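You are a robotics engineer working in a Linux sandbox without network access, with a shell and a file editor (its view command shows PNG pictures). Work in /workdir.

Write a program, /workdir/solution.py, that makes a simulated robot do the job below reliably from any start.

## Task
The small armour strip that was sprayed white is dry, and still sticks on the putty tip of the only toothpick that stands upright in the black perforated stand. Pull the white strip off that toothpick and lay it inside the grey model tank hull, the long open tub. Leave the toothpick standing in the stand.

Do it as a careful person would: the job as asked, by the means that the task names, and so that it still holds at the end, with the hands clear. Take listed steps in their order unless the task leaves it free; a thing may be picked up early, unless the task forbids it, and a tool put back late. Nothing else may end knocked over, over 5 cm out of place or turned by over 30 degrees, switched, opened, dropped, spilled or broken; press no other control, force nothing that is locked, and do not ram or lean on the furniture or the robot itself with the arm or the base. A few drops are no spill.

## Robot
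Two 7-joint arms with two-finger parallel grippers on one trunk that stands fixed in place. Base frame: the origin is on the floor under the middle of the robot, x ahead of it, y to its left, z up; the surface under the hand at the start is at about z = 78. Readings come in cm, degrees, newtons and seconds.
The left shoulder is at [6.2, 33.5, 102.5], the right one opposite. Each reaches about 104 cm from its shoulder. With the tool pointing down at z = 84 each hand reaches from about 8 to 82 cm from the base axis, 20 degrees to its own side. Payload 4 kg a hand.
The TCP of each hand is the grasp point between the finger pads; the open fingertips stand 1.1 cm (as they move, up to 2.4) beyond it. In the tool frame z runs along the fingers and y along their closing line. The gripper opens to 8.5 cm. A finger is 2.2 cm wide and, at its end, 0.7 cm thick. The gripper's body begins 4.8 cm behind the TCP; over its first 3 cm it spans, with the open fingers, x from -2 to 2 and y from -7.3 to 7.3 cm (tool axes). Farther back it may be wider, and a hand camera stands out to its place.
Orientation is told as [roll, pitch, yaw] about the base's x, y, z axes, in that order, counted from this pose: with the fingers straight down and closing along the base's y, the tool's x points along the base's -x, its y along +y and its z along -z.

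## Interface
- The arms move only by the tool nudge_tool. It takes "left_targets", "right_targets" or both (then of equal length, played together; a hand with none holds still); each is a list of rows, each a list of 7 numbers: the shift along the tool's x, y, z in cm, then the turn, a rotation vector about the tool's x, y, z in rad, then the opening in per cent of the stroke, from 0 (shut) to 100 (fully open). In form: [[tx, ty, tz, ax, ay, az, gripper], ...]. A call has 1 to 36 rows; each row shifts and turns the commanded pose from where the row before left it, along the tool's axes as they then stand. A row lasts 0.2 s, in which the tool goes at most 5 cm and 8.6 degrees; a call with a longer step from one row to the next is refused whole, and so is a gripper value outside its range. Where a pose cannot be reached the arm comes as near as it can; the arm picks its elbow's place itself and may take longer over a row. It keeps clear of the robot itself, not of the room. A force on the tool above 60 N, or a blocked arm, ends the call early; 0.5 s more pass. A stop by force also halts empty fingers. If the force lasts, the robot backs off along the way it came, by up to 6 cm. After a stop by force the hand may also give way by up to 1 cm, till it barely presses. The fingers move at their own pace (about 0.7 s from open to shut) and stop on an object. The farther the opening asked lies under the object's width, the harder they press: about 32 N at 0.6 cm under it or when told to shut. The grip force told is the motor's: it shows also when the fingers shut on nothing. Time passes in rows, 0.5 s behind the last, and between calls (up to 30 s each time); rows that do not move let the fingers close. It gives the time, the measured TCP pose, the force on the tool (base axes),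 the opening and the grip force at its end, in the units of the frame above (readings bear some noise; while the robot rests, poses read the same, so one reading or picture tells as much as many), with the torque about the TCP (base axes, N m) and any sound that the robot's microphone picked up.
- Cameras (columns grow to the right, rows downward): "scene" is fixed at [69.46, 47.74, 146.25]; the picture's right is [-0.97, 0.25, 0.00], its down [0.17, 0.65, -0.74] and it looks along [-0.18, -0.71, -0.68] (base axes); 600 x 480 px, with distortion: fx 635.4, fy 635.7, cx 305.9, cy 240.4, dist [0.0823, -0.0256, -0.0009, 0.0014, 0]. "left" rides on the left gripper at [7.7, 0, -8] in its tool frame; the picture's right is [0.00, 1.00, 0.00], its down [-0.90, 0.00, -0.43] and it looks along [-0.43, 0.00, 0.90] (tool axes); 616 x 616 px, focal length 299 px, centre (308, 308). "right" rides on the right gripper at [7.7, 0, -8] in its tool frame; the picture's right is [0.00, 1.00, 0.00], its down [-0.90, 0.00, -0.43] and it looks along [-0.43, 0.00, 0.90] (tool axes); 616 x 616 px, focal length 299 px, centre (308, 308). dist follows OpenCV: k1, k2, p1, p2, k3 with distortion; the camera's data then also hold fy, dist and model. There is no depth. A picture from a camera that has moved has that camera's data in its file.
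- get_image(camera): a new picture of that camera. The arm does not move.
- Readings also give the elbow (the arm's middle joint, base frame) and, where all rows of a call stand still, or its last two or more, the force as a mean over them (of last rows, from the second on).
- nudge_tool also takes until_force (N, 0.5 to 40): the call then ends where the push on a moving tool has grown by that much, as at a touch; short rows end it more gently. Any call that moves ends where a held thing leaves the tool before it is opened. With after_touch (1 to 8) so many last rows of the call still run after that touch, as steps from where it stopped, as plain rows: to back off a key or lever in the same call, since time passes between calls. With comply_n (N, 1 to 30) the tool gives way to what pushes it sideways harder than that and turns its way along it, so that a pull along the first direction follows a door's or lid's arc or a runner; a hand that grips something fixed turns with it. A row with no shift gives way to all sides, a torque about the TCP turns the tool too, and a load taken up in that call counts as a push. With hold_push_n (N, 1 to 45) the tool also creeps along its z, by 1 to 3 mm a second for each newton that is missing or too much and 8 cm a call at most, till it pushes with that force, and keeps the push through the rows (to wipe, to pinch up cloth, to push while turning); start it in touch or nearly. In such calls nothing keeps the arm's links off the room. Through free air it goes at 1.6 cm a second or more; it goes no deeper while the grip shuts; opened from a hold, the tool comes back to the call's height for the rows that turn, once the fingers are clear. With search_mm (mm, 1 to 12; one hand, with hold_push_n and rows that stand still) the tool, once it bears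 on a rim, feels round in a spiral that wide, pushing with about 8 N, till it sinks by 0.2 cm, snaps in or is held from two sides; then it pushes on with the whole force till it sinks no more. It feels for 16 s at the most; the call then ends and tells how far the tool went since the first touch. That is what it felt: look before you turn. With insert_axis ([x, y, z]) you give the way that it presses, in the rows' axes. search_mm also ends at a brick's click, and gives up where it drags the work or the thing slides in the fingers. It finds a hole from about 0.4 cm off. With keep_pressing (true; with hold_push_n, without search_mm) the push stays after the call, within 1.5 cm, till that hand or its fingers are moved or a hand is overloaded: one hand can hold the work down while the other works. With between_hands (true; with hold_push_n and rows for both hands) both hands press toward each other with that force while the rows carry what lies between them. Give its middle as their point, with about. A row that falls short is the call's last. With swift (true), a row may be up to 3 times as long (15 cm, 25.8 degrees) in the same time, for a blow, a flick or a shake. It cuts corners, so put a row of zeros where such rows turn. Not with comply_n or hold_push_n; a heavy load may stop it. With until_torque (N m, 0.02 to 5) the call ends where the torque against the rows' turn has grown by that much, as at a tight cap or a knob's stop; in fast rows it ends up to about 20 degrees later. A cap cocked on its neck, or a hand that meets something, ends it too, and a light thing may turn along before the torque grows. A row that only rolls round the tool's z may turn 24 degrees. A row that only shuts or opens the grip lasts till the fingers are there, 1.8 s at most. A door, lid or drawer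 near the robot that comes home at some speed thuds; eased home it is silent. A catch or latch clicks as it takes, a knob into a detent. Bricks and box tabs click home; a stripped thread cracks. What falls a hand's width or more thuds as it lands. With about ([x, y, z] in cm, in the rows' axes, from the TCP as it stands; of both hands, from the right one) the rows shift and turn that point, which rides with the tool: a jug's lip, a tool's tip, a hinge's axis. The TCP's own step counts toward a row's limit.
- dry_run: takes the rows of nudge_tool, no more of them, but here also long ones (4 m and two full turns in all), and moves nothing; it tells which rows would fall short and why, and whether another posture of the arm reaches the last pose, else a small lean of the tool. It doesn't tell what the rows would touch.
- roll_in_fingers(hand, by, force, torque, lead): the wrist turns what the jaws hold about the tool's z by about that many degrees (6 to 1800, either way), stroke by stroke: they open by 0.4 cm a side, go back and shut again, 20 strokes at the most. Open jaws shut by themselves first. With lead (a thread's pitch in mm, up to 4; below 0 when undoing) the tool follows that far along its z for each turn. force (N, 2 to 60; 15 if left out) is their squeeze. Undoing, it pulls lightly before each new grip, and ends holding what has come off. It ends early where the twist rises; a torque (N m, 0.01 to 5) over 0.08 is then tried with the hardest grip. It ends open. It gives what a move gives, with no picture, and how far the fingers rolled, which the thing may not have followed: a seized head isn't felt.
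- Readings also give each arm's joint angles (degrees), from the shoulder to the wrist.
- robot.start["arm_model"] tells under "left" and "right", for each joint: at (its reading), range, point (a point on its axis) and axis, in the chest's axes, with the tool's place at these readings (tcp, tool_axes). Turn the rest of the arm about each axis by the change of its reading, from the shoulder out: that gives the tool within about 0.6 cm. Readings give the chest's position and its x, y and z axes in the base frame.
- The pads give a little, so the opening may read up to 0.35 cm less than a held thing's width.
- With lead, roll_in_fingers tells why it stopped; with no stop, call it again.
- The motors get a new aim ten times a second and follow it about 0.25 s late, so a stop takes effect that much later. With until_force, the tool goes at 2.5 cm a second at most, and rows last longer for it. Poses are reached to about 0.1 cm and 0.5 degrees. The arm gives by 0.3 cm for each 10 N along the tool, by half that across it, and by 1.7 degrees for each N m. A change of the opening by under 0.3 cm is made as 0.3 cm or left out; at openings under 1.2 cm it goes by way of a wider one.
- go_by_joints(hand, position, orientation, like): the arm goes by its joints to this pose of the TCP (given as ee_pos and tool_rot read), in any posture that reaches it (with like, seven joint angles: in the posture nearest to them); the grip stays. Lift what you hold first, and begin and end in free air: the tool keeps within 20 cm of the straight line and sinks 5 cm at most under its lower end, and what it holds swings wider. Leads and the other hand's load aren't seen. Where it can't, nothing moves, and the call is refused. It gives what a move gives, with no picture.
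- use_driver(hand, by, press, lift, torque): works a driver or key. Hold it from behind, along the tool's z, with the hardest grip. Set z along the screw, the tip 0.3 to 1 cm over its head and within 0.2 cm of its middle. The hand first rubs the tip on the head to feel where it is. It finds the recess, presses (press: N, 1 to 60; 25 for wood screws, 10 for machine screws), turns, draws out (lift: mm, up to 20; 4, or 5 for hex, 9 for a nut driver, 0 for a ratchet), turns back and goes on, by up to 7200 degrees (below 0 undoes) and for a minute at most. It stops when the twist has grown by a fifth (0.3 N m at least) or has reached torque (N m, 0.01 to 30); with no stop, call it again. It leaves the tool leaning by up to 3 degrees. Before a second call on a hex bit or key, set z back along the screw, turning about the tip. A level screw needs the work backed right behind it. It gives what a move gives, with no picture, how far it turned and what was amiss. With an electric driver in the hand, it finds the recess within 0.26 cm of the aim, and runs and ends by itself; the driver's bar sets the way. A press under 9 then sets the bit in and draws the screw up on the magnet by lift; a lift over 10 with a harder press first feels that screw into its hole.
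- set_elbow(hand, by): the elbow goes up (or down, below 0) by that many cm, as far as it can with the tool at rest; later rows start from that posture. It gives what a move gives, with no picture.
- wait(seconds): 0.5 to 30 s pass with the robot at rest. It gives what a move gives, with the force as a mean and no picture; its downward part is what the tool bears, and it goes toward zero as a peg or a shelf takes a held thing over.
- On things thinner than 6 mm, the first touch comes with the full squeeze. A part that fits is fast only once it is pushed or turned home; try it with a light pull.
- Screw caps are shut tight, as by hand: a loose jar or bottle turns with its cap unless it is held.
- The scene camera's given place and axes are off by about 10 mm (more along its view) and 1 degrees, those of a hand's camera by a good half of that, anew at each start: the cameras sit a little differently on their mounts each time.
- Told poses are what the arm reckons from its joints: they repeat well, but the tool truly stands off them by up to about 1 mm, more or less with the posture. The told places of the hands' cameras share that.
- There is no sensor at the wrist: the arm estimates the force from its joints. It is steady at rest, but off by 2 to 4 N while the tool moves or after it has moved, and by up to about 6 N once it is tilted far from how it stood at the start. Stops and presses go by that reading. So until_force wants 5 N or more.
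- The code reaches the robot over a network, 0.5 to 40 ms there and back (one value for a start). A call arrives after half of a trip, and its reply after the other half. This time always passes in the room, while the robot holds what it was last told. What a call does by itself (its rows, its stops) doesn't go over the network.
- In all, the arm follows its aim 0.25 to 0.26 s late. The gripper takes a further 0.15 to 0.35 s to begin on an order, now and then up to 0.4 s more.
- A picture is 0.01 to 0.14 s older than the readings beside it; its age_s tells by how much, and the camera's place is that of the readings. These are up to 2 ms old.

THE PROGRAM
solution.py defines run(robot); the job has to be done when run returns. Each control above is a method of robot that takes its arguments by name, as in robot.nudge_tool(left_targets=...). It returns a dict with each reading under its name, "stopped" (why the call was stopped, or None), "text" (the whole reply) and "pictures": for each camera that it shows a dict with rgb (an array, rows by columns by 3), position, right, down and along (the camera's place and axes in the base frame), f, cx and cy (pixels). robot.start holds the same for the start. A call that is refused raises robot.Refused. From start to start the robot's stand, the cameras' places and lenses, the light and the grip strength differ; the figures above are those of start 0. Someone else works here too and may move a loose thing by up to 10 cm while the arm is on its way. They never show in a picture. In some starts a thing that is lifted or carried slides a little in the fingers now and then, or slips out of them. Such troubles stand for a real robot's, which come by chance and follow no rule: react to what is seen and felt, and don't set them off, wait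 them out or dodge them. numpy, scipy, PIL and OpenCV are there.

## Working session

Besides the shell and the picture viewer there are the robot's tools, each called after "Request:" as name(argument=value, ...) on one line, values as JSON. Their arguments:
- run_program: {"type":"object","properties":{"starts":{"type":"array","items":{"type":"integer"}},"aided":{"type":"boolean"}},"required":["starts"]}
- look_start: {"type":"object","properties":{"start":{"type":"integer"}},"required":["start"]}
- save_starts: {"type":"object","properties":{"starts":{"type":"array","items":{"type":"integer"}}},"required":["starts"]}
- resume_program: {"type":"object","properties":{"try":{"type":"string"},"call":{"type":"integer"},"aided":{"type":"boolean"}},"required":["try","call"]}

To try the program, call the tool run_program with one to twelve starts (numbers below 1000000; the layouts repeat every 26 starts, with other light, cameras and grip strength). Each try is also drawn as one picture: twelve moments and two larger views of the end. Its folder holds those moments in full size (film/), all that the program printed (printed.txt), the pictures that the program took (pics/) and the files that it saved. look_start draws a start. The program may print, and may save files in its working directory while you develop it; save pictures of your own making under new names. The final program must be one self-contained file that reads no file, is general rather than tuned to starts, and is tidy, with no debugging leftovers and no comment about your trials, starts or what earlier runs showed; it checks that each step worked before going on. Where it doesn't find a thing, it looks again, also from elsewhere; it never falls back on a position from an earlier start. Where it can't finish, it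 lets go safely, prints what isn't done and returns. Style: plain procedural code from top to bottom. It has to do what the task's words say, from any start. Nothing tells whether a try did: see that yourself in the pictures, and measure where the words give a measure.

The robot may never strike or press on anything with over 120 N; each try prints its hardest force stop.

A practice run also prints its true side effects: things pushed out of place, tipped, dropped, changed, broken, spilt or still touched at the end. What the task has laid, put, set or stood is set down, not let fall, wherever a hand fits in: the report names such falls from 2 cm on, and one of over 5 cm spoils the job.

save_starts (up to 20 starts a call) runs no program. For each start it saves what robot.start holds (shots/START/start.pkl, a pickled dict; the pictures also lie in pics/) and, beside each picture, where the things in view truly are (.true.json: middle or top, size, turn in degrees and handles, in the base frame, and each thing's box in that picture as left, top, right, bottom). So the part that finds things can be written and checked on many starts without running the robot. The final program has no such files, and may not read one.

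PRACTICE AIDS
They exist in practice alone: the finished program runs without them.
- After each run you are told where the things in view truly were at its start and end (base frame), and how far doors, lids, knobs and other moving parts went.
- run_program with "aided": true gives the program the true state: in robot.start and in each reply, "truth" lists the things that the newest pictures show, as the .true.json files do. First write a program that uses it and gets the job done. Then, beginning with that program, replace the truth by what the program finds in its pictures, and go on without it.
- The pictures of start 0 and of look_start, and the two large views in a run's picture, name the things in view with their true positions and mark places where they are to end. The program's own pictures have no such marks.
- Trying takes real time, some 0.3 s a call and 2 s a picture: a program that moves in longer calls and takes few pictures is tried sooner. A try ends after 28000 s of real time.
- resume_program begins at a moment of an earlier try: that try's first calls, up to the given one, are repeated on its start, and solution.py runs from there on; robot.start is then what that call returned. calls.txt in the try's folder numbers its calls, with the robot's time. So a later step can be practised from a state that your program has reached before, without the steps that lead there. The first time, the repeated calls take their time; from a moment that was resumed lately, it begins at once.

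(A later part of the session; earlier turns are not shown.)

```bash
cd /workdir && cat p2_see.py
```

```text
# ---------------------------------------------------------------- cameras

def project(view, points):
    local = (np.asarray(points, float) - view["eye"]) @ view["axes"]
    return local[..., :2] / np.maximum(local[..., 2:], 1e-3) * view["f"] + view["centre"]


def ray(view, pixels):
    directions = np.insert((pixels - view["centre"]) / view["f"], 2, 1.0, axis=-1) @ view["axes"].T
    return directions / np.linalg.norm(directions, axis=-1, keepdims=True)


def at_height(view, pixels, z):
    directions = ray(view, pixels)
    return view["eye"] + directions * (z - view["eye"][2]) / directions[..., 2:]


def sample(image, pixels):
    return map_coordinates(image, [pixels[..., 1], pixels[..., 0]], order=1, mode="nearest")


def plane(around, radius, step, z):
    """A level, square grid of points."""
    offsets = np.arange(-radius, radius, step)
    return np.stack(np.broadcast_arrays(around[0] + offsets, around[1] + offsets[:, None], z), -1)


def laid_flat(view, image, points):
    """What an image of this view holds at each point of a grid; zero outside it."""
    return cv2.remap(image, project(view, points).astype(np.float32), None, cv2.INTER_LINEAR)


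def nearest(views, point, count):
    return sorted(views, key=lambda view: np.linalg.norm(view["tool"][0] - point))[:count]


def mounted(view, mount):
    """The view with its camera placed by a mount, which is a place and axes in the tool frame."""
    position, axes = view["tool"]
    return dict(view, eye=position + axes @ mount[0], axes=axes @ mount[1])


def fit_mount(views):
    """Find the camera's true mount from the open finger pads; None if they don't fit.

    The pictures are averaged, which keeps the pads sharp and fades what lies behind them.
    """
    first = views[0]
    position, axes = first["tool"]
    told_eye, told_axes = axes.T @ (first["eye"] - position), axes.T @ first["axes"]

    def camera(change):
        return dict(first, eye=told_eye + change[:3], axes=told_axes @ Rotation.from_rotvec(change[3:]).as_matrix())

    points, normals = [], []
    for side, (start, end, brighter, count) in itertools.product((-1, 1), PAD_EDGES):
        edge = (np.linspace(start, end, count) + [0, first["gap"] / 2, 0]) * [1, side, 1]
        a, b, c = project(camera(np.zeros(6)), [edge[0], edge[-1], edge[0] + np.multiply(brighter, [0.1, 0.1 * side, 0.1])])
        normal = unit([b[1] - a[1], a[0] - b[0]])
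        points.extend(edge)
        normals.extend([normal * np.sign(normal @ (c - a))] * count)
    points, normals = np.array(points), np.array(normals)

    log_grey = np.mean([np.log(view["rgb"] + 12.0).mean(2) for view in views], 0)
    soft = cv2.GaussianBlur(log_grey, (0, 0), 1.2)
    across, along = np.arange(-1.3, 1.31, 0.1), np.arange(-2.0, 2.01, 0.1)
    shifts = np.stack(np.meshgrid(across, across, along), -1).reshape(-1, 1, 3)
    pixels = project(camera(np.zeros(6)), points - shifts)
    contrast = sample(soft, pixels + 2 * normals) - sample(soft, pixels - 2 * normals)
    change = np.append(shifts[np.clip(contrast, -0.3, 0.6).mean(1).argmax(), 0], np.zeros(3))

    sharp = cv2.GaussianBlur(np.exp(log_grey), (0, 0), 0.7)
    for width in (3.0, 2.0):
        offsets = np.arange(-width, width + 0.01, 0.1)[:, None, None]
        pixels = project(camera(change), points) + offsets * normals
        steepest = (sample(sharp, pixels + 0.8 * normals) - sample(sharp, pixels - 0.8 * normals)).argmax(0)
        found = pixels[steepest, np.arange(len(points))]

        def misses(trial):
            return ((project(camera(trial), points) - found) * normals).sum(1)

        change = least_squares(lambda trial: np.r_[misses(trial) / 0.3, trial[:3] / 0.5, trial[3:] / 0.006],
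                               change, loss="soft_l1").x
    if np.percentile(abs(misses(change)), 80) > 0.8:
        return None
    return camera(change)["eye"], camera(change)["axes"]


def clear_of_hand(view):
    """A mask of the pixels that the hand's own fingers and body don't cover."""
    position, axes = view["tool"]
    half, tip = view["gap"] / 2, fingertip(view["gap"])
    mask = np.ones(view["rgb"].shape[:2], np.uint8)
    boxes = [(2.2, -7.3, 7.3, -7.5, -5.5)]
    for side in (-1, 1):
        boxes.append((1.2, side * (half - 0.1), side * (half + 1.3), tip - 4.5, tip + 0.1))
        boxes.append((1.7, side * (half - 0.1), side * (half + 2.8), -7.5, tip - 3.9))
        boxes.append((1.5, side * (half + 1.0), side * (half + 4.5), -7.5, tip - 6.5))
    for x, y0, y1, z0, z1 in boxes:
        corners = np.array(list(itertools.product((-x, x), (y0, y1), (z0, z1))))
        cv2.fillConvexPoly(mask, cv2.convexHull(project(view, position + corners @ axes.T).astype(np.int32)), 0)
    return mask


# ---------------------------------------------------------------- finding things

def white_blobs(view):
    """The outlines of all small, oblong, white patches that stand out from their surroundings."""
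    if "blobs" in view:
        return view["blobs"]
    rgb = cv2.GaussianBlur(view["rgb"].astype(np.float32), (0, 0), 0.6)
    white, brightest = rgb.min(2), rgb.max(2)
    blobs = []
    for level in range(50, 250, 10):
        for contour in cv2.findContours((white > level).astype(np.uint8), cv2.RETR_LIST, cv2.CHAIN_APPROX_NONE)[0]:
            if not 20 < len(contour) < 300 or cv2.contourArea(contour, True) > 0:
                continue
            middle, sides, _ = cv2.minAreaRect(contour)
            short, long = np.sort(sides) + 1
            if not 1.4 < long / short < 8 or cv2.contourArea(contour) < 0.68 * sides[0] * sides[1]:
                continue
            outline = contour[:, 0].astype(float)
            outward = (outline - middle) / np.maximum(np.linalg.norm(outline - middle, axis=1, keepdims=True), 1e-6)
            inner = (outline + 2 * np.array(middle)) / 3
            inside, around = np.median(sample(white, inner)), np.median(sample(white, outline + 6 * outward))
            if inside < around + 20 or inside < 0.7 * np.median(sample(brightest, inner)):
                continue
            off_middle = abs((level - around) / (inside - around) - 0.45)
            if off_middle < 0.3:
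                blobs.append(dict(outline=outline, middle=np.array(middle), length=long, off_middle=off_middle))
    kept = []
    for blob in sorted(blobs, key=lambda blob: blob["off_middle"]):
        if all(np.linalg.norm(blob["middle"] - other["middle"]) > 0.25 * blob["length"] for other in kept):
            kept.append(blob)
    view["blobs"] = kept
    return kept


def blob_near(view, point, tolerance):
    """The white blob of the strip's size that is seen nearest to a point, or None."""
    scale = view["f"] / ((point - view["eye"]) @ view["axes"][:, 2])
    pixel = project(view, point)
    near = [blob for blob in white_blobs(view) if np.linalg.norm(blob["middle"] - pixel) < tolerance * scale
            and 0.55 < blob["length"] / scale / STRIP_LENGTH < 1.5]
    return min(near, key=lambda blob: np.linalg.norm(blob["middle"] - pixel), default=None)


def meeting_point(sightings):
    """The point nearest to the sight lines of some (view, blob) pairs, and its greatest distance from them."""
    across = [np.eye(3) - np.outer(*[ray(view, blob["middle"])] * 2) for view, blob in sightings]
    eyes = [view["eye"] for view, _ in sightings]
    point = np.linalg.lstsq(sum(across), sum(a @ eye for a, eye in zip(across, eyes)), rcond=None)[0]
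    return point, max(np.linalg.norm(a @ (point - eye)) for a, eye in zip(across, eyes))


def fit_strip(sightings):
    """Fit a short bar to the outlines in two or more (view, blob) pairs."""
    angles = np.linspace(0, 2 * np.pi, 24, endpoint=False)
    circle = np.column_stack([np.cos(angles), np.sin(angles)])
    extents = [(blob["outline"] @ circle.T).max(0) + 0.4 for _, blob in sightings]

    def misses(bar):
        section = bar[6] * circle @ frame(bar[3:6], UP)[:, :2].T
        corners = bar[:3] + np.vstack([section + bar[3:6], section - bar[3:6]])
        return np.concatenate([((project(view, corners) @ circle.T).max(0) - extent)
                               * np.linalg.norm(bar[:3] - view["eye"]) / view["f"]
                               for (view, _), extent in zip(sightings, extents)])

    centre = meeting_point(sightings)[0]
    view, blob = sightings[0]
    lengthwise = np.linalg.svd(blob["outline"] - blob["middle"], full_matrices=False)[2][0]
    half = unit(at_height(view, blob["middle"] + lengthwise, centre[2]) - at_height(view, blob["middle"], centre[2]))
    bar = least_squares(misses, np.r_[centre, half * STRIP_LENGTH / 2, 0.4]).x
    return dict(centre=bar[:3], axis=unit(bar[3:6]), length=2 * np.linalg.norm(bar[3:6]), width=2 * abs(bar[6]),
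                misfit=np.sqrt(np.mean(misses(bar) ** 2)))


def is_strip(bar):
    return (abs(bar["length"] - STRIP_LENGTH) < 0.5 and 0.4 < bar["width"] < 1.2 and abs(bar["axis"][2]) < 0.6
            and bar["misfit"] < 0.15)


def white_bars(views):
    """All white things of the strip's shape, held up as on a toothpick, that two of the views agree on; the best fit first."""
    bars = []
    for first, second in itertools.combinations(views, 2):
        if np.linalg.norm(first["eye"] - second["eye"]) < 6:
            continue
        for one, other in itertools.product(white_blobs(first), white_blobs(second)):
            sightings = [(first, one), (second, other)]
            point, miss = meeting_point(sightings)
            if miss > 0.25 or not PLATE + 3 < point[2] < TABLE + 12:
                continue
            if all(1.5 < blob["length"] * ((point - view["eye"]) @ view["axes"][:, 2]) / view["f"] < 5 for view, blob in sightings):
                bars.append(fit_strip(sightings))
    return sorted(filter(is_strip, bars), key=lambda bar: bar["misfit"])


def is_over_stand(views, point):
    """Whether some view shows a dark, colourless plate with a regular grid of holes near under the point."""
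    plate = plane(point, 3.2, 0.1, PLATE)
    frequency = np.hypot(*np.meshgrid(*[np.fft.fftfreq(len(plate), 0.1)] * 2))
    for view in views:
        rgb = laid_flat(view, view["rgb"], plate).astype(np.float32)
        dark = (rgb.max(2) < 190) & (np.ptp(rgb, axis=2) < 0.3 * rgb.max(2) + 8)
        dark &= laid_flat(view, clear_of_hand(view), plate) > 0
        if dark.mean() < 0.5:
            continue
        grey = np.log(rgb.mean(2) + 10)
        texture = np.clip(grey - cv2.medianBlur(grey, 5), -0.3, 0.3) * dark
        spectrum = abs(np.fft.fft2(texture * np.outer(*[np.hanning(len(plate))] * 2)))
        if spectrum[(frequency > 1.2) & (frequency < 2.5)].max() > 28:
            return True
    return False


def raised_strip(views):
    """The strip on its toothpick over the stand, found in any three views in a row and measured in the nearest; or None."""
    for three in zip(views, views[1:], views[2:]):
        for bar in white_bars(three):
            if is_over_stand(three, bar["centre"]):
                closer = white_bars(nearest(views, bar["centre"], 3))
                return next((other for other in closer if np.linalg.norm(other["centre"] - bar["centre"]) < 1.5), bar)
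    return None


def toothpick_plane(view, top, foot, slack):
    """The normal of the plane through the camera and a thin brown line near top-foot; None if there is none."""
    rgb = cv2.GaussianBlur(view["rgb"].astype(np.float32), (0, 0), 1.2)
    brown = np.clip((rgb[..., 0] - rgb[..., 2]) / (rgb[..., 0] + rgb[..., 2] + 20), 0, None)
    a, b = project(view, [top, foot])
    across = unit([b[1] - a[1], a[0] - b[0]])
    scale = view["f"] / ((top - view["eye"]) @ view["axes"][:, 2])
    shifts = np.arange(-slack * scale, slack * scale, 0.5)
    shift_a, shift_b = (grid.reshape(-1, 1, 1) for grid in np.meshgrid(shifts, shifts))
    share = np.linspace(0, 1, 25)[:, None]
    pixels = (a + shift_a * across) * (1 - share) + (b + shift_b * across) * share
    beside = (0.15 * scale + 2.5) * across
    ridge = sample(brown, pixels) - np.maximum(sample(brown, pixels + beside), sample(brown, pixels - beside))
    score = np.clip(ridge, 0, None).mean(1)
    if score.max() < 0.04:
        return None
    line = pixels[score.argmax()]
    return unit(np.cross(ray(view, line[0]), ray(view, line[-1])))


def fit_toothpick(views, strip):
    """The toothpick under the strip, from two views: its top, its foot on the plate and its upward direction."""
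    centre = strip["centre"]
    up = unit(UP - strip["axis"] * strip["axis"][2])
    foot = centre - up * (centre[2] - PLATE) / up[2]
    normals = [toothpick_plane(view, centre - up, foot, 1.8) for view in views]
    if any(normal is None for normal in normals):
        return None
    direction = unit(np.cross(*normals))
    direction *= np.sign(direction[2])
    top = np.linalg.solve([*normals, direction], [*(n @ view["eye"] for n, view in zip(normals, views)), direction @ centre])
    if direction[2] < np.cos(np.radians(30)) or np.linalg.norm(top - centre) > STRIP_LENGTH / 2:
        return None
    return dict(top=top, foot=top - direction * (top[2] - PLATE) / direction[2], up=direction)


def newly_white(view, first):
    """How surely (0 to 1) each pixel is white and was darker in the first view from the same lookout, exposure aside."""
    rows, columns = np.indices(view["rgb"].shape[:2])
    table = at_height(view, np.stack([columns, rows], -1), TABLE)
    now = cv2.GaussianBlur(view["rgb"], (0, 0), 0.6)
    before = laid_flat(first, cv2.GaussianBlur(first["rgb"], (0, 0), 0.6).min(2), table)
    gain = 100 * np.log((now.min(2) + 20.0) / (before + 20.0))
    usual_gain = cv2.medianBlur(np.clip(gain + 128, 0, 255).astype(np.uint8), 41) - 128.0
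    brighter = 100 * np.log((now.min(2) + 20.0) / (cv2.dilate(before, None) + 20.0)) - usual_gain
    white = np.clip((now.min(2) - 115.0) / 50, 0, 1) * (now.min(2) > 0.65 * now.max(2))
    return (np.clip((brighter - 4) / 8, 0, 1) * white * (before > 0) * clear_of_hand(view)).astype(np.float32)


def small_patch(masked_views, around, radius, step, heights):
    """The points of the small, lone patch that the most masks agree on at one of the heights; None if under three do."""
    best, best_score = None, 0.0
    for z in heights:
        points = plane(around, radius, step, z)
        votes = sum(laid_flat(view, mask, points) for view, mask in masked_views)
        weight = votes ** 2 * (votes > 2.2)
        inner, outer = (cv2.boxFilter(weight, -1, (int(size / step) | 1,) * 2, normalize=False) for size in (3.4, 6.0))
        _, score, _, (column, row) = cv2.minMaxLoc(inner - 2 * (outer - inner))
        if score > best_score + 1:
            middle = points[row, column]
            votes *= abs(points - middle).max(2) < 1.8
            best, best_score = points[votes > max(2.2, 0.5 * votes.max())], score
    return best


def lying_strip(views, first_views):
    """The fallen strip as a newly white patch, which the sheet's wrinkles may break into specks; or None."""
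    masked = [(view, newly_white(view, first)) for view, first in zip(views, first_views)]
    patch = small_patch(masked, TABLE_MIDDLE, 50, 0.15, (TABLE + 0.3, TABLE + 0.8, PLATE - 0.2))
    if patch is None:
        return None
    masked.sort(key=lambda pair: np.linalg.norm(pair[0]["eye"] - patch.mean(0)))
    patch = small_patch(masked[:9], patch.mean(0), 3.5, 0.05, np.arange(TABLE + 0.2, PLATE + 1, 0.1))
    if patch is None:
        return None
    corners = cv2.boxPoints(cv2.minAreaRect(patch[:, :2].astype(np.float32)))
    long_side = max(corners[0] - corners[1], corners[2] - corners[1], key=np.linalg.norm)
    length = np.linalg.norm(long_side)
    if not 0.6 < length < STRIP_LENGTH + 0.8:
        return None
    return dict(centre=np.append(corners.mean(0), patch[0, 2]), axis=np.append(long_side / length, 0.0), length=length)


def find_tub(tub, views, around, radius):
    """The tub as a colourless rectangle within radius of a point, with its middle and lengthwise direction; or None.

    Only the tub's own plan is colourless both in a top view at the rim's height and in one at the table's.
    """
    step, length, width = 0.15, tub["length"], tub["width"]
    table = plane(around, radius + length / 2 + 2, step, TABLE)
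    size = table.shape[:2]
    total, count = np.zeros(size, np.float32), np.zeros(size, np.float32)
    for view in views:
        rgb = cv2.GaussianBlur(view["rgb"].astype(np.float32), (0, 0), 0.7)
        grey = np.minimum((rgb.min(2) / (rgb.max(2) + 1) - 0.62) / 0.08, (rgb.max(2) - tub["brightness"]) / 10)
        seen, value = 1, 1
        for height in (0.4, tub["height"]):
            seen = seen * laid_flat(view, clear_of_hand(view), table + height * UP)
            value = np.minimum(value, laid_flat(view, np.clip(grey, -1, 1), table + height * UP))
        total += seen * value
        count += seen
    layers = np.dstack([total / np.maximum(count, 1), count > 0])
    near = (np.linalg.norm(table[..., :2] - around[:2], axis=2) < radius).astype(np.uint8)

    def match(angle):
        matrix = cv2.getRotationMatrix2D((size[0] / 2, size[1] / 2), angle, 1)
        turned = cv2.warpAffine(layers, matrix, size)

        def greyness(long, wide, along=0.0, across=0.0):
            mean = cv2.boxFilter(turned, -1, (int(long / step) | 1, int(wide / step) | 1), borderType=cv2.BORDER_CONSTANT)
            return np.roll(mean[..., 0] / np.maximum(mean[..., 1], 0.6), (round(across / step), round(along / step)), (0, 1))

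        sides = [greyness(length, 1.2, across=sign * (width / 2 + 0.6)) for sign in (-1, 1)]
        ends = [greyness(1.2, width, along=sign * (length / 2 + 0.6)) for sign in (-1, 1)]
        scores = greyness(length, width) - 0.4 * np.maximum(*sides) - 0.2 * sum(sides) - 0.1 * sum(ends)
        _, score, _, spot = cv2.minMaxLoc(scores, near)
        return (score, angle, *cv2.invertAffineTransform(matrix) @ [*spot, 1])

    angle = max(match(angle) for angle in range(0, 180, 5))[1]
    score, angle, *spot = max(match(angle + change) for change in np.arange(-3, 3.1, 0.5))
    if score < 1.15:
        return None
    return dict(tub, centre=table[0, 0] + np.append(spot, 0.0) * step, axis=turn(UP, angle)[:, 0])


def is_inside(tub, point):
    along, across = (point - tub["centre"]) @ frame(UP, tub["axis"])[:, :2]
    return abs(along) < tub["length"] / 2 - 0.3 and abs(across) < tub["width"] / 2 - 0.2


def wall_points(tub):
    half = np.array([tub["length"], tub["width"]]) / 2 - 0.1
    corners = half * [(1, 1), (-1, 1), (-1, -1), (1, -1)]
    outline = np.linspace(corners, np.roll(corners, 1, 0), 40).reshape(-1, 2)
    plan = tub["centre"] + outline @ frame(UP, tub["axis"])[:, :2].T
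    return np.vstack([plan + height * UP for height in np.arange(tub["height"], 0.5, -0.8)])


def tall_things(views):
    """Points of whatever stands higher than the tubs, from a grid of views.

    Laid flat on the table, the views agree wherever they show the table. A point in the air is
    taken as filled if nearly every view departs from the common picture where it looks through that point.
    """
    air = np.array([plane(TABLE_MIDDLE, 40, 0.6, z) for z in np.arange(TABLE + 4, CROSSING_HEIGHT - 2, 0.6)])
    table = plane(TABLE_MIDDLE, 62, 0.25, TABLE + 0.5)
    flats = []
    for view in views:
        smooth = cv2.morphologyEx(view["rgb"], cv2.MORPH_CLOSE, np.ones((6, 6)))
        flat = laid_flat(view, np.log(smooth + np.float32(50)), table)
        flat[laid_flat(view, cv2.erode(clear_of_hand(view), None, borderValue=0), table) == 0] = np.nan
        flats.append(flat)
    with warnings.catch_warnings():
        warnings.simplefilter("ignore")
        common = np.nanmedian(flats, 0)
    low, high = cv2.erode(common, None), cv2.dilate(common, None)

    votes, count = 0, 0
    for view, flat in zip(views, flats):
        blue_mat = flat[..., 2] - flat[..., 0] > 0.35
        departs = cv2.dilate(((np.maximum(flat - high, low - flat).max(2) > 0.15) & ~blue_mat).astype(np.uint8), None)
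        eye = view["eye"]
        behind = eye[:2] + (air[..., :2] - eye[:2]) * (eye[2] - TABLE - 0.5) / (eye[2] - air[..., 2:])
        cells = np.moveaxis((behind - table[0, 0, :2]) / 0.25, -1, 0)[::-1]
        votes = votes + map_coordinates(departs, cells, order=0)
        count = count + map_coordinates(np.isfinite(flat[..., 0]).astype(np.uint8), cells, order=0)
    lumps = label((count >= 4) & (votes >= 0.75 * count), np.ones((3, 3, 3)))[0]
    return air[(lumps > 0) & (np.bincount(lumps.ravel())[lumps] >= 12)]


# ---------------------------------------------------------------- planning the right hand's poses near the table
# Obstacles are rows of x, y, z and the room to be left round that point.

def with_margin(points, margin):
    return np.column_stack([points, np.full(len(points), margin)])


def clearance(obstacles, position, axes, opening):
    """The least room that the hand leaves to the obstacles and over the table on its way, along its z, to a pose."""
    tip = fingertip(opening)
    # Pads, links, knuckles, body and camera: the middle in x, the half sizes in x and y, and the front end.
    middle, half_x, half_y, front = np.transpose([
        (0, 1.1, opening / 2 + 0.7, tip), (0, 1.7, opening / 2 + 3.0, tip - 4.0), (0, 2.0, opening / 4 + 4.7, -4.0),
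        (0, 2.0, 6.6, -5.5), (0, 4.5, 4.5, -7.8), (7, 4.0, 3.5, -5.5)])
    x, y, z = ((obstacles[:, :3] - position) @ axes).T[..., None]
    outside = np.maximum(np.maximum(abs(x - middle) - half_x, abs(y) - half_y), z - front)
    lowest = position[2] + middle * axes[2, 0] + front * axes[2, 2] - half_x * abs(axes[2, 0]) - half_y * abs(axes[2, 1])
    return (outside.min(1) - obstacles[:, 3]).min(initial=lowest[2:].min() - TABLE - 2)


def wrist_allows(camera_side):
    return -60 < np.degrees(np.arctan2(camera_side[1], camera_side[0])) < 160


def floor_grip(strip, obstacles):
    """The best pose that has the pads down at the floor beside a lying strip's ends; or None.

    The hand may lean and be a little askew, and the pads may be off the strip's middle, as long as the edges
    of both come low enough there.
    """
    floor = strip["centre"] - LYING_HEIGHT / 2 * UP
    opening = STRIP_LENGTH + 1.1 + max(STRIP_LENGTH - strip["length"], 0.0)
    across = np.cross(strip["axis"], UP)
    uprights = [frame(-UP, side) for side in (across, -across) if wrist_allows(side)]
    angles = sorted(itertools.product((0, 12, -12), (0, 2, -2, 4, -4), range(-20, 37, 4)), key=np.linalg.norm)
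    rotations = Rotation.from_euler("ZXY", angles, degrees=True).as_matrix()
    costs = np.abs(angles) @ (0.025, 0.1, 0.01)
    best = dict(score=-np.inf)
    for (rotation, cost), upright in itertools.product(zip(rotations, costs), uprights):
        axes = upright @ rotation
        if not in_reach("right", floor + 3 * UP - fingertip(opening) * axes[:, 2], axes):
            continue
        for shift in (0.0, 0.4, -0.4, 0.7, -0.7, 0.9, -0.9):
            edge_height = shift * axes[2, 0] + 1.1 * abs(axes[2, 0])
            slope = (STRIP_LENGTH + 0.7) * abs(axes[2, 1])
            if edge_height + slope < 0.3 and 1 - cost - shift ** 2 > best["score"]:
                position = floor + (edge_height + slope / 2) * UP - axes @ (shift, 0, fingertip(opening))
                room = clearance(obstacles, position, axes, opening)
                score = min(room, 1) - cost - shift ** 2
                if room > 0 and score > best["score"]:
                    best = dict(position=position, axes=axes, opening=opening, score=score)
    return best if "axes" in best else None


def pushing_poses(start, end, obstacles):
    """Axes and two places for the TCP with which the flat of the shut pads sweeps the floor from start to end; or None."""
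    forward = unit(end - start)
    across = np.cross(forward, UP)
    uprights = [frame(-UP, side) for side in (across, -across) if wrist_allows(side)]
    options = itertools.product(range(-35, 36, 5), (0, 10, -10, 20, 32, 45), (0.0, 0.5, -0.5, 1.0, -1.0))
    for along, sideways, aside in sorted(options, key=lambda option: np.abs(option) @ (1, 3, 40)):
        for upright in uprights:
            axes = upright @ Rotation.from_euler("XY", (along, sideways), degrees=True).as_matrix()
            corners = np.array(list(itertools.product((-1.0, 1.0), (-0.7, 0.7), [fingertip(0)]))) @ axes.T
            low_part = np.average(corners, 0, np.exp(-corners[:, 2] / 0.5))
            offset = (aside - low_part @ across) * across - (corners @ forward).max() * forward - corners[:, 2].min() * UP
            places = np.linspace(start, end, 6) + offset
            if all(in_reach("right", place + 3 * UP, axes) and clearance(obstacles, place, axes, 0.0) > 0 for place in places):
                return dict(start=places[0], end=places[-1], axes=axes)
    return None


def floor_push(strip, obstacles):
    """A short push that brings a lying strip to where it can be gripped, else one towards free space and easy reach; or None.

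    Pushed from the side, the strip comes to lie flat against the pads; pushed end on, it keeps its direction.
    """
    centre = strip["centre"]
    low = obstacles[obstacles[:, 2] < centre[2] + 1.5, :2]

    def room(middle, axis):
        outline = middle + np.outer([-1.0, -0.5, 0.0, 0.5, 1.0], axis)
        return np.linalg.norm(low[:, None] - outline[:, :2], axis=2).min(initial=0.7)

    def merit(middle):
        stretch = max(np.linalg.norm(middle - SHOULDER["right"]) - WRIST_REACH, 0.0)
        return np.linalg.norm(obstacles[:, :2] - middle[:2], axis=1).min(initial=6.0) - 0.5 * stretch

    def rear(forward, axis):
        return abs(forward @ axis) * STRIP_LENGTH / 2 + np.linalg.norm(np.cross(forward, axis)) * STRIP_WIDTH / 2

    sweeps = []
    for distance, angle, side in itertools.product((1.5, 2.5, 4.0, 6.0, 9.0), (*range(-60, 61, 15), 90), (1, -1)):
        forward = side * turn(UP, angle) @ np.cross(strip["axis"], UP)
        goal, axis = centre + distance * forward, forward if angle == 90 else np.cross(forward, UP)
        way = np.linspace(centre + forward, goal, 8)
        if distance < abs(angle) % 90 / 25 or min(room(middle, axis) for middle in way) < room(centre, strip["axis"]) - 0.05:
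            continue
        grip = floor_grip(dict(strip, centre=goal, axis=axis), obstacles)
        gain = merit(goal) - merit(centre)
        if grip or gain > 0.2:
            rank = distance / 2 - gain - (10 + 10 * grip["score"] if grip else 0)
            sweeps.append((rank, centre - (rear(forward, strip["axis"]) + 0.5) * forward, goal - rear(forward, axis) * forward))
    pushes = (pushing_poses(start - LYING_HEIGHT / 2 * UP, end - LYING_HEIGHT / 2 * UP, obstacles)
              for _, start, end in sorted(sweeps, key=lambda sweep: sweep[0]))
    return next(filter(None, pushes), None)


def laying_pose(hull):
    """The most upright pose that holds the strip lengthwise at the hull's floor, a little to the near side of its middle."""
    along = hull["axis"] * np.sign(hull["axis"] @ (hull["centre"] - SHOULDER["right"]))
    across = unit(np.cross(along, UP))
    across *= np.sign(across[0] + across[1])
    leans = sorted(itertools.product(range(-34, 35, 2), repeat=2), key=lambda lean: lean[0] ** 2 + 3 * lean[1] ** 2)
    for sideways, lengthwise in leans:
        axes = turn(np.cross(across, UP), sideways) @ turn(across, lengthwise) @ frame(-UP, across)
        position = hull["centre"] - 1.5 * along + 1.6 * UP - 1.4 * axes[:, 2]
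        if in_reach("right", position + HOVER * UP, axes):
            return position, axes
    raise Unfinished("the hull is out of the right hand's reach")
```

```bash
cd /workdir && cat p3_do.py
```

```text
# ---------------------------------------------------------------- moving and looking
# A rig is a dict of the robot, its latest readings and what has been learned in this run.

def pose(rig, hand):
    return np.array(rig["now"][hand + "_ee_pos"], float), tool_axes(*rig["now"][hand + "_tool_rot"])


def gap(rig, hand):
    return rig["now"][hand + "_finger_gap"]


def holds_strip(rig):
    return rig["opening"]["right"] == SQUEEZED and rig["now"]["right_grasp_force"] > 1.0 and gap(rig, "right") < STRIP_LENGTH + 0.4


def send(rig, hand, steps, **options):
    """Play rows of shift and turn at the hand's present opening; the reason for a stop, or None."""
    rows = [[*map(float, step), 100 * rig["opening"][hand] / STROKE] for step in steps]
    for first in range(0, len(rows), 36):
        rig["now"] = rig["robot"].nudge_tool(**{hand + "_targets": rows[first:first + 36]}, **options)
        if rig["now"]["stopped"]:
            break
    return rig["now"]["stopped"]


def move(rig, hand, target, axes=None, step=3.0, touch=None):
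    """Go straight to a pose, or with touch only till that force is felt; whether something was touched."""
    position, present = pose(rig, hand)
    rotation = Rotation.from_matrix(present.T @ (present if axes is None else axes)).as_rotvec()
    shift = present.T @ (target - position)
    count = int(max(np.linalg.norm(shift) / step, np.degrees(np.linalg.norm(rotation)) / 7)) + 1
    steps = [[*Rotation.from_rotvec(-rotation * k / count).apply(shift / count), *rotation / count] for k in range(count)]
    stopped = send(rig, hand, steps + [np.zeros(6)], **({"until_force": touch} if touch else {}))
    if stopped and "left the tool" in stopped:
        if hand == "right":
            raise Slipped()
        return move(rig, hand, target, axes, step, touch)
    if stopped and not touch:
        raise Unfinished(f"the {hand} arm was stopped ({stopped})")
    if not stopped and np.linalg.norm(pose(rig, hand)[0] - target) > 1.0:
        raise Unfinished(f"the {hand} hand can't reach {np.round(target, 1)}")
    return bool(stopped)


def move_leaning(rig, hand, target, axes, **options):
    return move(rig, hand, target, leaned(hand, target, axes), **options)


def set_opening(rig, hand, width):
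    rig["opening"][hand] = width
    send(rig, hand, [np.zeros(6)] * 4)


def back_out(rig, hand, distance):
    position, axes = pose(rig, hand)
    move(rig, hand, position - distance * axes[:, 2], step=1.0)


def rise(rig, hand, height):
    position, axes = pose(rig, hand)
    if position[2] < height - 0.5:
        move_leaning(rig, hand, np.append(position[:2], height), axes)


def go_to_lookout(rig, hand, x, y):
    move_leaning(rig, hand, np.array([x, y, LOOKOUT_HEIGHT]), tool_axes(yaw=LOOKOUT_YAW[hand]))


def as_view(rig, hand, picture):
    return dict(rgb=picture["rgb"], f=picture["f"], centre=np.array([picture["cx"], picture["cy"]]) - 0.5,
                eye=np.array(picture["position"], float),
                axes=np.column_stack([picture["right"], picture["down"], picture["along"]]),
                tool=pose(rig, hand), gap=gap(rig, hand))


def look(rig, hand):
    view = as_view(rig, hand, rig["robot"].get_image(camera=hand)["pictures"][hand])
    return mounted(view, rig["mount"][hand]) if hand in rig["mount"] else view


# ---------------------------------------------------------------- surveying the table

def look_from(rig, hand, spot):
    go_to_lookout(rig, hand, *spot)
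    return look(rig, hand)


def scan(rig, hand, offset=(0, 0)):
    return [look_from(rig, hand, np.add(spot, offset)) for spot in LOOKOUTS[hand]]


def calibrate(rig, hand, views):
    """Find the hand camera's true mount from views with open fingers; the views, placed by it."""
    mount = fit_mount(views) or fit_mount(scan(rig, hand, (-4, -4)))
    if not mount:
        raise Unfinished(f"the {hand} camera doesn't show its finger pads clearly")
    rig["mount"][hand] = mount
    return [mounted(view, mount) for view in views]


def search_hull(rig, views=()):
    """Find the hull with the left camera, from one lookout after another, and rest the left hand."""
    hull = find_tub(HULL, views, TABLE_MIDDLE, 42) if views else None
    for spot in LOOKOUTS["left"]:
        if hull:
            break
        hull = find_tub(HULL, [look_from(rig, "left", spot)], TABLE_MIDDLE, 42)
    go_to_lookout(rig, "left", *LEFT_REST)
    if not hull:
        raise Unfinished("the tank hull wasn't found")
    return hull


def search_strip(rig, views, first_views):
    """The strip on its toothpick and the fallen strip, of which one is None; looks again, also from elsewhere."""
    for offset in (None, (-5, -5), (0, 0)):
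        views = views if offset is None else scan(rig, "right", offset)
        raised = raised_strip(views)
        fallen = lying_strip(views, first_views) if rig["pulled"] and not raised and offset != (-5, -5) else None
        if raised or fallen:
            return raised, fallen
    raise Unfinished("the white strip wasn't found")


# ---------------------------------------------------------------- taking the strip off the toothpick

def leftward(strip, up):
    """The direction square to the strip and to up that points to the left arm's side."""
    side = unit(np.cross(up, strip["axis"]))
    return side * np.sign(side[1])


def grasp_pose(strip, toothpick):
    """The right hand's pose that takes the strip by its ends, slanted so that the left hand has room under it."""
    up = unit(toothpick["up"] - strip["axis"] * (strip["axis"] @ toothpick["up"]))
    slant = np.radians(35)
    axes = frame(leftward(strip, up) * np.sin(slant) - up * np.cos(slant), up)
    return strip["centre"] - GRIP_DEPTH * axes[:, 2], axes


def grip_on_toothpick(rig, strip):
    """Measure the strip and its toothpick from close by and grip the strip; both, or None if it didn't work."""
    views = []
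    for swing in (35, -35):
        side = turn(UP, swing) @ leftward(strip, UP)
        position = strip["centre"] + 5 * UP + 4 * side
        if not views:
            move_leaning(rig, "right", np.append(position[:2], CROSSING_HEIGHT), frame(-UP, side))
        if move_leaning(rig, "right", position, frame(-UP, side), touch=2 * TOUCH):
            return None
        views.append(look(rig, "right"))
    sightings = [(view, blob_near(view, strip["centre"], 1.5)) for view in views]
    if any(blob is None for _, blob in sightings):
        return None
    strip = dict(fit_strip(sightings), axis=strip["axis"])
    toothpick = fit_toothpick(views, strip) if is_strip(strip) else None
    if not toothpick:
        return None

    position, axes = grasp_pose(strip, toothpick)
    move(rig, "right", position - 4 * axes[:, 2] + 2 * UP, axes)
    rig["opening"]["right"] = STRIP_LENGTH + 1.6
    move(rig, "right", position - 3 * axes[:, 2], axes)
    view = look(rig, "right")
    blob = blob_near(view, strip["centre"], 0.5)
    strip = fit_strip(sightings + [(view, blob)]) if blob else None
    if not strip or not is_strip(strip):
        return None

    move(rig, "right", *grasp_pose(strip, toothpick), step=1.0)
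    set_opening(rig, "right", SQUEEZED)
    return (strip, toothpick) if holds_strip(rig) else None


def pinch_pose(strip, toothpick):
    """The left hand's pose that pinches the toothpick between the stand and the strip."""
    up, slant = toothpick["up"], np.radians(28)
    for swing in range(46):
        axes = frame(-turn(up, swing) @ leftward(strip, up) * np.cos(slant) - up * np.sin(slant), up)
        position = toothpick["top"] - 2.7 * up - PINCH_DEPTH * axes[:, 2]
        if in_reach("left", position, axes):
            return position, axes
    raise Unfinished("the toothpick is out of the left hand's reach")


def sight_toothpick(rig, toothpick, slack):
    """The left camera's place and the normal of the plane in which it sees the toothpick, or None for that."""
    view = look(rig, "left")
    top, foot, up = toothpick["top"], toothpick["foot"], toothpick["up"]
    return view["eye"], toothpick_plane(view, top - 1.2 * up, foot + 0.2 * up, slack)


def pinch_toothpick(rig, toothpick, position, axes):
    """Line the left fingers up with the toothpick by sight and pinch it."""
    for distance in (4.0, 5.5, 7.0):
        move(rig, "left", position - distance * axes[:, 2], axes, step=1.0)
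        eye, normal = sight_toothpick(rig, toothpick, 0.9)
        if normal is None:
            continue
        sideways = normal @ (eye - position - PINCH_DEPTH * axes[:, 2]) / (normal @ axes[:, 1])
        aim = position + sideways * axes[:, 1]
        move(rig, "left", aim - 3 * axes[:, 2], axes, step=1.0)
        if not move(rig, "left", aim, axes, step=0.5, touch=2 * TOUCH):
            set_opening(rig, "left", 0.0)
            if 0.08 < gap(rig, "left") < 0.5:
                return
            set_opening(rig, "left", PINCH_OPEN)
    raise Unfinished("the left hand couldn't get hold of the toothpick")


def pull_off(rig, strip, toothpick):
    """Hold the toothpick down with the left hand, pull the strip off with the right, and take the left hand away."""
    position, axes = pinch_pose(strip, toothpick)
    route = [(np.array([52.0, 8.0, LOOKOUT_HEIGHT]), tool_axes(yaw=80)),
             (np.array([position[0] - 12, position[1] + 22, LOOKOUT_HEIGHT - 2]), axes),
             (position - 14 * axes[:, 2] + 10 * UP, axes),
             (position - 7 * axes[:, 2], axes)]
    rig["opening"]["left"] = PINCH_OPEN
    for waypoint in route:
        move(rig, "left", *waypoint)
    pinch_toothpick(rig, toothpick, position, axes)

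    rig["pulled"], rig["toothpick"] = True, toothpick
    gripped = pose(rig, "right")[0]
    with contextlib.suppress(Slipped):
        move(rig, "right", gripped + 0.7 * toothpick["up"], step=0.15)
        move(rig, "right", gripped + 3.0 * toothpick["up"], step=1.0)

    set_opening(rig, "left", PINCH_OPEN)
    for distance in (5.0, 2.0):
        back_out(rig, "left", distance)
        rig["toothpick stands"] = sight_toothpick(rig, toothpick, 1.5)[1] is not None
        if rig["toothpick stands"]:
            break
    for waypoint in reversed(route):
        move(rig, "left", *waypoint)
    rig["opening"]["left"] = STROKE


def take_off_toothpick(rig, strip):
    gripped = grip_on_toothpick(rig, strip)
    if gripped:
        pull_off(rig, *gripped)
        rig["hull"] = search_hull(rig)


# ---------------------------------------------------------------- picking up a fallen strip

def map_obstacles(rig, views, around):
    """Tall things, the walls of the hull and the stand, the toothpick, and places where the fingers were blocked."""
    views = nearest(views, around, 9)
    foot = rig["toothpick"]["foot"]
    rig["hull"] = find_tub(HULL, views, rig["hull"]["centre"], 13) or rig["hull"]
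    tubs = filter(None, [rig["hull"], find_tub(STAND, views, foot, 9)])
    return np.vstack([with_margin(tall_things(views, around), 0.7),
                      with_margin(np.linspace(foot, foot + 5 * UP, 12), 0.5),
                      with_margin(np.reshape(rig["blocked"], (-1, 3)), 0.1),
                      *[with_margin(wall_points(tub), 0.15) for tub in tubs]])


def way_down(position, axes):
    """Places on the tool's z from the crossing height down to 3 cm short of a pose."""
    return [position + axes[:, 2] * height / axes[2, 2] for height in (CROSSING_HEIGHT - position[2], 13.0, 7.0, 3.0)]


def feel_down(rig, position, axes):
    """Come down along the tool's z till the fingertips touch; whether they touched at the pose's height."""
    entry, *way = way_down(position, axes)
    move_leaning(rig, "right", entry, axes)
    touched = any(move_leaning(rig, "right", place, axes, touch=2 * TOUCH) for place in way)
    touched = touched or move(rig, "right", position + 0.9 * axes[:, 2], axes, step=0.3, touch=TOUCH)
    return touched and pose(rig, "right")[0][2] < position[2] + 0.3


def come_up(rig, position, axes):
    for place in reversed(way_down(position, axes)):
        if place[2] > pose(rig, "right")[0][2] + 1:
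            move_leaning(rig, "right", place, axes)


def note_blocked(rig):
    """Remember the fingertips' places, so that they aren't tried again."""
    position, axes = pose(rig, "right")
    opening = rig["opening"]["right"]
    rig["blocked"] += [position + axes @ (0, side * (opening / 2 + 0.35), fingertip(opening) - 0.4) for side in (-1, 1)]


def grip_on_floor(rig, grip):
    rig["opening"]["right"] = grip["opening"]
    if feel_down(rig, grip["position"], grip["axes"]):
        move(rig, "right", pose(rig, "right")[0] + 0.15 * UP)
        set_opening(rig, "right", SQUEEZED)
    if not holds_strip(rig):
        set_opening(rig, "right", grip["opening"])
        note_blocked(rig)
    come_up(rig, grip["position"], grip["axes"])


def push_on_floor(rig, push):
    rig["opening"]["right"] = 0.0
    if not feel_down(rig, push["start"], push["axes"]):
        note_blocked(rig)
    else:
        start = pose(rig, "right")[0] + 0.1 * UP
        move(rig, "right", start)
        if move(rig, "right", start + push["end"] - push["start"], step=0.5, touch=2 * TOUCH):
            note_blocked(rig)
        move(rig, "right", pose(rig, "right")[0] - 0.4 * unit(push["end"] - push["start"]))
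    come_up(rig, pose(rig, "right")[0], push["axes"])


def fetch_fallen(rig, strip, views):
    """Pick a fallen strip up or, failing a way to, push it to where there is one."""
    obstacles = map_obstacles(rig, views, strip["centre"])
    grip = floor_grip(strip, obstacles)
    if grip:
        grip_on_floor(rig, grip)
        return
    push = floor_push(strip, obstacles)
    if not push:
        raise Unfinished(f"it fell to {np.round(strip['centre'])}, where the hand can't get at it")
    push_on_floor(rig, push)


# ---------------------------------------------------------------- carrying and laying

def carry(rig, height):
    """Bring the strip abreast of the hull at this height, and from there to a little over its place."""
    start, present = pose(rig, "right")
    position, axes = laying_pose(rig["hull"])
    if height < CROSSING_HEIGHT:
        move_leaning(rig, "right", np.array([start[0], position[1], height]), present)
    else:
        move_leaning(rig, "right", np.append(position[:2], height), axes)


def lay_in_hull(rig):
    """Check the hull's place from just over it, set the strip down on its floor and let go."""
    hull = rig["hull"]
    for _ in range(5):
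        position, axes = laying_pose(hull)
        move(rig, "right", position + HOVER * UP, axes)
        seen = find_tub(HULL, [look(rig, "right")], hull["centre"], 13)
        if not seen:
            rise(rig, "right", CARRY_HEIGHT + 4)
            seen = find_tub(HULL, [look(rig, "right")], hull["centre"], 16)
            if not seen:
                raise Unfinished("the hull is no longer seen")
        shifted = np.linalg.norm(seen["centre"] - hull["centre"]) > 1.5
        hull = rig["hull"] = seen
        if shifted:
            continue
        position, axes = laying_pose(hull)
        move(rig, "right", position + (HOVER - 1) * UP, axes)
        touched = move(rig, "right", position - 1.0 * UP, axes, step=0.4, touch=TOUCH)
        reached = pose(rig, "right")[0]
        if not holds_strip(rig):
            raise Slipped()
        if touched and reached[2] < position[2] + 1.0:
            move(rig, "right", reached + 0.15 * UP)
            set_opening(rig, "right", STRIP_LENGTH + 1.0)
            return
    raise Unfinished("the strip couldn't be lowered to the hull's floor")


def lies_in_hull(rig):
    """Back the opened hand out, looking for the strip on the hull's floor: first in the hand's shade, then from higher up.

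    Where glare turns the whole floor white, it has to do that the hull is seen around the place of letting go.
    """
    hull = rig["hull"]
    position, axes = pose(rig, "right")
    spot = position + GRIP_DEPTH * axes[:, 2]
    seen = glare = False
    for distance in (2.5, HOVER - 2.5, 3.0):
        back_out(rig, "right", distance)
        view = look(rig, "right")
        blob = blob_near(view, spot, 2.5)
        if blob:
            spot, seen = at_height(view, blob["middle"], TABLE + 0.7), True
        floor = project(view, spot + np.outer([-3.0, -2.5, 2.5, 3.0], hull["axis"]))
        glare = glare or sample(view["rgb"].min(2).astype(np.float32), floor).max() > 225
        hull_now = find_tub(HULL, [view], hull["centre"], 13) if distance > 2.5 else None
        if seen and hull_now:
            break
    return (seen or glare) and is_inside(hull_now or hull, spot)


def clear_right_hand(rig):
    """Take the empty right hand up from wherever it is, and open it."""
    set_opening(rig, "right", max(rig["opening"]["right"], STRIP_LENGTH + 1.0))
    if pose(rig, "right")[0][2] < TABLE + 8:
        back_out(rig, "right", 4.0)
    rise(rig, "right", CROSSING_HEIGHT)
    rig["opening"]["right"] = STROKE


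def let_go(rig):
    """Free both hands; a strip that is being carried is first set down."""
    failures = (Unfinished, Slipped, rig["robot"].Refused)
    with contextlib.suppress(*failures):
        if pose(rig, "left")[0][2] < CARRY_HEIGHT:
            set_opening(rig, "left", PINCH_OPEN)
            back_out(rig, "left", 6.0)
    with contextlib.suppress(*failures):
        if rig["pulled"] and holds_strip(rig):
            beside = pose(rig, "right")[0] + [0.0, 4.0, 0.0]
            move(rig, "right", beside, touch=TOUCH)
            move(rig, "right", np.append(beside[:2], TABLE + 1), step=0.5, touch=TOUCH)
    with contextlib.suppress(*failures):
        clear_right_hand(rig)


# ---------------------------------------------------------------- the job

def move_strip_to_hull(rig):
    rig["hull"] = search_hull(rig, calibrate(rig, "left", scan(rig, "left")))
    views = first_views = calibrate(rig, "right", scan(rig, "right"))
    for _ in range(ATTEMPTS):
        raised, fallen = search_strip(rig, views, first_views)
        if fallen and rig["laid"] and is_inside(rig["hull"], fallen["centre"]):
            return
        rig["laid"] = False
        try:
            if fallen:
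                fetch_fallen(rig, fallen, views)
            else:
                take_off_toothpick(rig, raised)
            if holds_strip(rig):
                carry(rig, CARRY_HEIGHT if raised else CROSSING_HEIGHT)
                lay_in_hull(rig)
                rig["laid"] = True
                if lies_in_hull(rig):
                    rise(rig, "right", CARRY_HEIGHT)
                    return
        except Slipped:
            rig["laid"] = np.linalg.norm(pose(rig, "right")[0] - laying_pose(rig["hull"])[0]) < 1.5
        clear_right_hand(rig)
        views = scan(rig, "right")
    raise Unfinished(f"it couldn't be laid there in {ATTEMPTS} attempts")


def run(robot):
    rig = {"robot": robot, "now": robot.start, "opening": {"left": STROKE, "right": STROKE}, "mount": {},
           "blocked": [], "pulled": False, "laid": False, "toothpick stands": True}
    try:
        move_strip_to_hull(rig)
        print("The strip lies in the hull.")
    except (Unfinished, robot.Refused) as reason:
        let_go(rig)
        state = ("was let go in the hull, but isn't seen there" if rig["laid"]
                 else "isn't laid in the hull" if rig["pulled"] else "is still on its toothpick")
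        print(f"Not done: the strip {state}; {reason}.")
    if not rig["toothpick stands"]:
        print("Not done: the toothpick wasn't seen standing after the pull.")
```

View /workdir/start0/pics/000_scene.png

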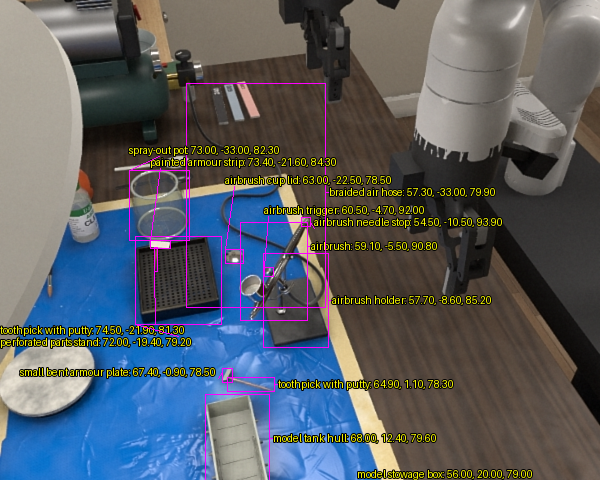

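```bash
cd /workdir && cat t11.py && cat t10.py && cat t3.py && cat t4.py && ls runs | tail -40 && cat off.py logv.py
```

```text
exec(open('t10.py').read().split("if __name__")[0])
exec(open('t2.py').read().split("if __name__")[0].split("\n",1)[1])
ims=[]
for run in('032_start0','034_start1','034_start2'):
    S=scans(run)
    t=time.time(); pts=tall_things(S[0]); print(run,len(pts),round(time.time()-t,1))
    ims.append(draw(np.median([topview(v,TABLE_MIDDLE,42,st=0.12) for v in S[0][5:12]],0).astype(np.uint8),pts,TABLE_MIDDLE,42,0.12)[:,170:])
    for N in S[1:]:
        b=lying_strip(N,S[0]); print('   ',b and (b['centre'].round(1),round(np.degrees(np.arctan2(b['axis'][1],b['axis'][0]))%180),round(float(b['length']),1)),end='')
    print()
sheet(ims,'m1.png',3,0.85)
exec(open('off.py').read())
import sys
def scans(run):
    V=[v for v in L(run) if v['hand']=='right']; m=[v['mount'] for v in V if v['mount'] is not None][0]
    S=[mounted(v,m) if v['mount'] is None else v for v in V if v['by']=='scan']
    return [S[i:i+15] for i in range(0,len(S),15)]
def crop(v,P,im=None,R=30,N=150):
    q=project(v,np.array(P,float)); k=N/(2*R); M=np.array([[k,0,N/2-k*q[0]],[0,k,N/2-k*q[1]]])
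    return cv2.warpAffine(v['rgb'] if im is None else im,M,(N,N),flags=cv2.INTER_LINEAR)
if __name__=='__main__':
    S=scans('034_start1'); F=S[0]; N=S[4]; masks=[newly_white(v,f) for v,f in zip(N,F)]
    rows=[]
    for P in([58.6,-55,78.3],[72.4,11.4,78.3]):
        sc=[crop(v,P,m,12).sum()/39 for v,m in zip(N,masks)]; print(np.round(sc))
        idx=np.argsort(sc)[::-1][:7]
        rows+=[crop(F[i],P) for i in idx]
        for i in idx:
            im=N[i]['rgb'].copy(); im[masks[i]>0]=(255,0,0); rows.append(crop(N[i],P,im))
    sheet(rows,'m1.png',7)
exec(open('t2.py').read().split("if __name__")[0])
from scipy.spatial.transform import Slerp
for run,off in(('027_start9',(0,0)),('027_start11',(-5,5))):
    V=[v for v in L(run) if v['by']=='run']; off=np.array(off)
    def obs(around):
        c=np.clip(around,[40,-35],[62,8])
        near=sorted(V,key=lambda v:abs(v['tool'][0][:2]-c).max())[:9]
        return tall_things(near,around)
    air=with_margin(obs(np.array([60.,-5])+off),0); air=air[air[:,1]>-14+off[1]]
    for dy in ((0,5) if run.endswith('9') else (0,)):
        o=np.array([*off,0])+[0,dy,0]; A=air+[0,dy,0,0]
        hull=dict(HULL,centre=np.array([68,12.4,78])+o,axis=np.array([0,1.,0]))
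        pl,al=laying_pose(hull)
        sl=np.radians(35); a0=frame(np.array([0,np.sin(sl),-np.cos(sl)]),UP); p0=np.array([73.4,-21.6,87.3])+o-1.85*a0[:,2]
        p1=np.array([p0[0],pl[1],91]); a1=leaned('right',p1,a0)
        way=[(p0,a0),(p1,a1),(pl+HOVER*UP,al)]
        for (p,a),(q,b) in zip(way,way[1:]):
            S=Slerp([0,1],Rotation.from_matrix([a,b]))
            print(run,dy,[round(clearance(A,p+(q-p)*s,S(s).as_matrix(),2.8),1) for s in np.linspace(0,1,9)],b[:,2])
exec(open('t2.py').read().split("if __name__")[0])
from multiprocessing import Pool
V=[v for v in L('027_start9') if v['by']=='run']
def obs(around):
    c=np.clip(around,[40,-35],[62,8])
    near=sorted(V,key=lambda v:abs(v['tool'][0][:2]-c).max())[:9]
    return tall_things(near,np.array(around,float))
a=obs([60,-5]); a=a[a[:,1]>-14]; b=obs([73,-28]); b=b[(b[:,1]<-26)|(b[:,0]>79)]
hull=dict(HULL,centre=np.array([68,12.4,78]),axis=np.array([0,1.,0])); stand=dict(STAND,centre=np.array([72,-19.4,78]),axis=np.array([0,1.,0]))
foot=np.array([74.8,-22,79.6])
O=np.vstack([with_margin(a,0.7),with_margin(b,0.7),with_margin(np.linspace(foot,foot+5*UP,12),0.5),with_margin(wall_points(hull),.15),with_margin(wall_points(stand),.15)])
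def job(k):
    r=np.random.default_rng(k)
    while True:
        c=np.array([r.uniform(60,82),r.uniform(-30,22),78.25]); ax=turn(UP,r.uniform(0,180))[:,0]
        if is_inside(stand,c): c[2]=79.5
        if is_inside(hull,c): c[2]=78.6
        low=O[O[:,2]<83,:2]
        if np.linalg.norm(low[:,None]-(c+np.outer([-1,0,1],ax))[:,:2],axis=2).min()>0.6 and np.hypot(c[0]-73,c[1]+33)>4.5: break
    s=dict(centre=c,axis=ax,length=2.8); t=time.time()
    o=O[np.linalg.norm(O[:,:2]-c[:2],axis=1)<22]
    if floor_grip(s,o): return c,ax,0,time.time()-t,None
    p=floor_push(s,o)
    return c,ax,1 if p else 2,time.time()-t,p
with Pool(2) as P: R=P.map(job,range(120),1)
print(np.bincount([r[2] for r in R]),[np.percentile([r[3] for r in R if r[2]==k],[50,90,100]) for k in range(3)])
around=np.array([68,-6.]); im=np.full((1000,1000,3),60,np.uint8)
im=draw(im,O[:,:3],around,35,0.07)[::-1].copy()
q=lambda p:tuple(((p[:2]-around+35)/0.07).astype(int).tolist())
for c,ax,k,t,p in R:
    cv2.line(im,q(c-ax*1.2),q(c+ax*1.2),[(0,255,0),(80,160,255),(255,0,255)][k],3)
    if p: cv2.line(im,q(c),q(c+p['end']-p['start']),(200,200,200),1)
sheet([im[::-1,200:800]],'m1.png',1,1)
014_start0
014_start1
014_start2
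015_start6
015_start9
016_start11
016_start12
016_start13
016_start14
016_start15
016_start16
016_start17
016_start9
017_start17
018_start17
019_start17
020_start17
021_start17
022_start17
023_start17
024_start17
025_start11
025_start17
025_start6
025_start9
026_start1
026_start11
026_start17
026_start6
026_start9
027_start11
027_start9
028_start0
029_start0
030_start0
031_start0
032_start0
033_start0
034_start1
034_start2
import pickle,time
exec(open('p1_geo.py').read()+open('p2_see.py').read())
from logv import *
np.set_printoptions(precision=2,suppress=True,linewidth=200)
RUNS=['012_start%d'%i for i in range(3)]+['013_start%d'%i for i in range(3,11)]
def mk(e):
    c=e['pic']
    return dict(rgb=c['rgb'],f=c['f'],centre=np.array([c['cx'],c['cy']])-.5,eye=np.array(c['position'],float),axes=np.column_stack([c['right'],c['down'],c['along']]),tool=e['pose'],gap=e['gap'],tag=e['tag'],cam=e['cam'],truth=e['truth'])
def views(run):
    V=[mk(e) for e in L(run)]; M={}
    for h in('left','right'): M[h]=fit_mount([v for v in V if v['cam']==h and v['gap']>8.3][:3])
    return {(v['tag'],v['cam'][0]):mounted(v,M[v['cam']]) for v in V},M
def T(v,name): return [t for t in v['truth'] if t['name']==name]
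import pickle,cv2,numpy as np
def L(run): return pickle.load(open(f'runs/{run}/log.pkl','rb'))
def get(run,tag,cam=None): return [e for e in L(run) if e['tag']==tag and (cam is None or e['cam']==cam)][0]
def sheet(ims,out,cols,scale=1):
    ims=[cv2.resize(np.ascontiguousarray(i),None,fx=scale,fy=scale,interpolation=cv2.INTER_CUBIC if scale>1 else cv2.INTER_AREA) for i in ims]
    while len(ims)%cols: ims.append(ims[0]*0)
    cv2.imwrite(out,np.vstack([np.hstack(ims[i:i+cols]) for i in range(0,len(ims),cols)])[:,:,::-1])
```

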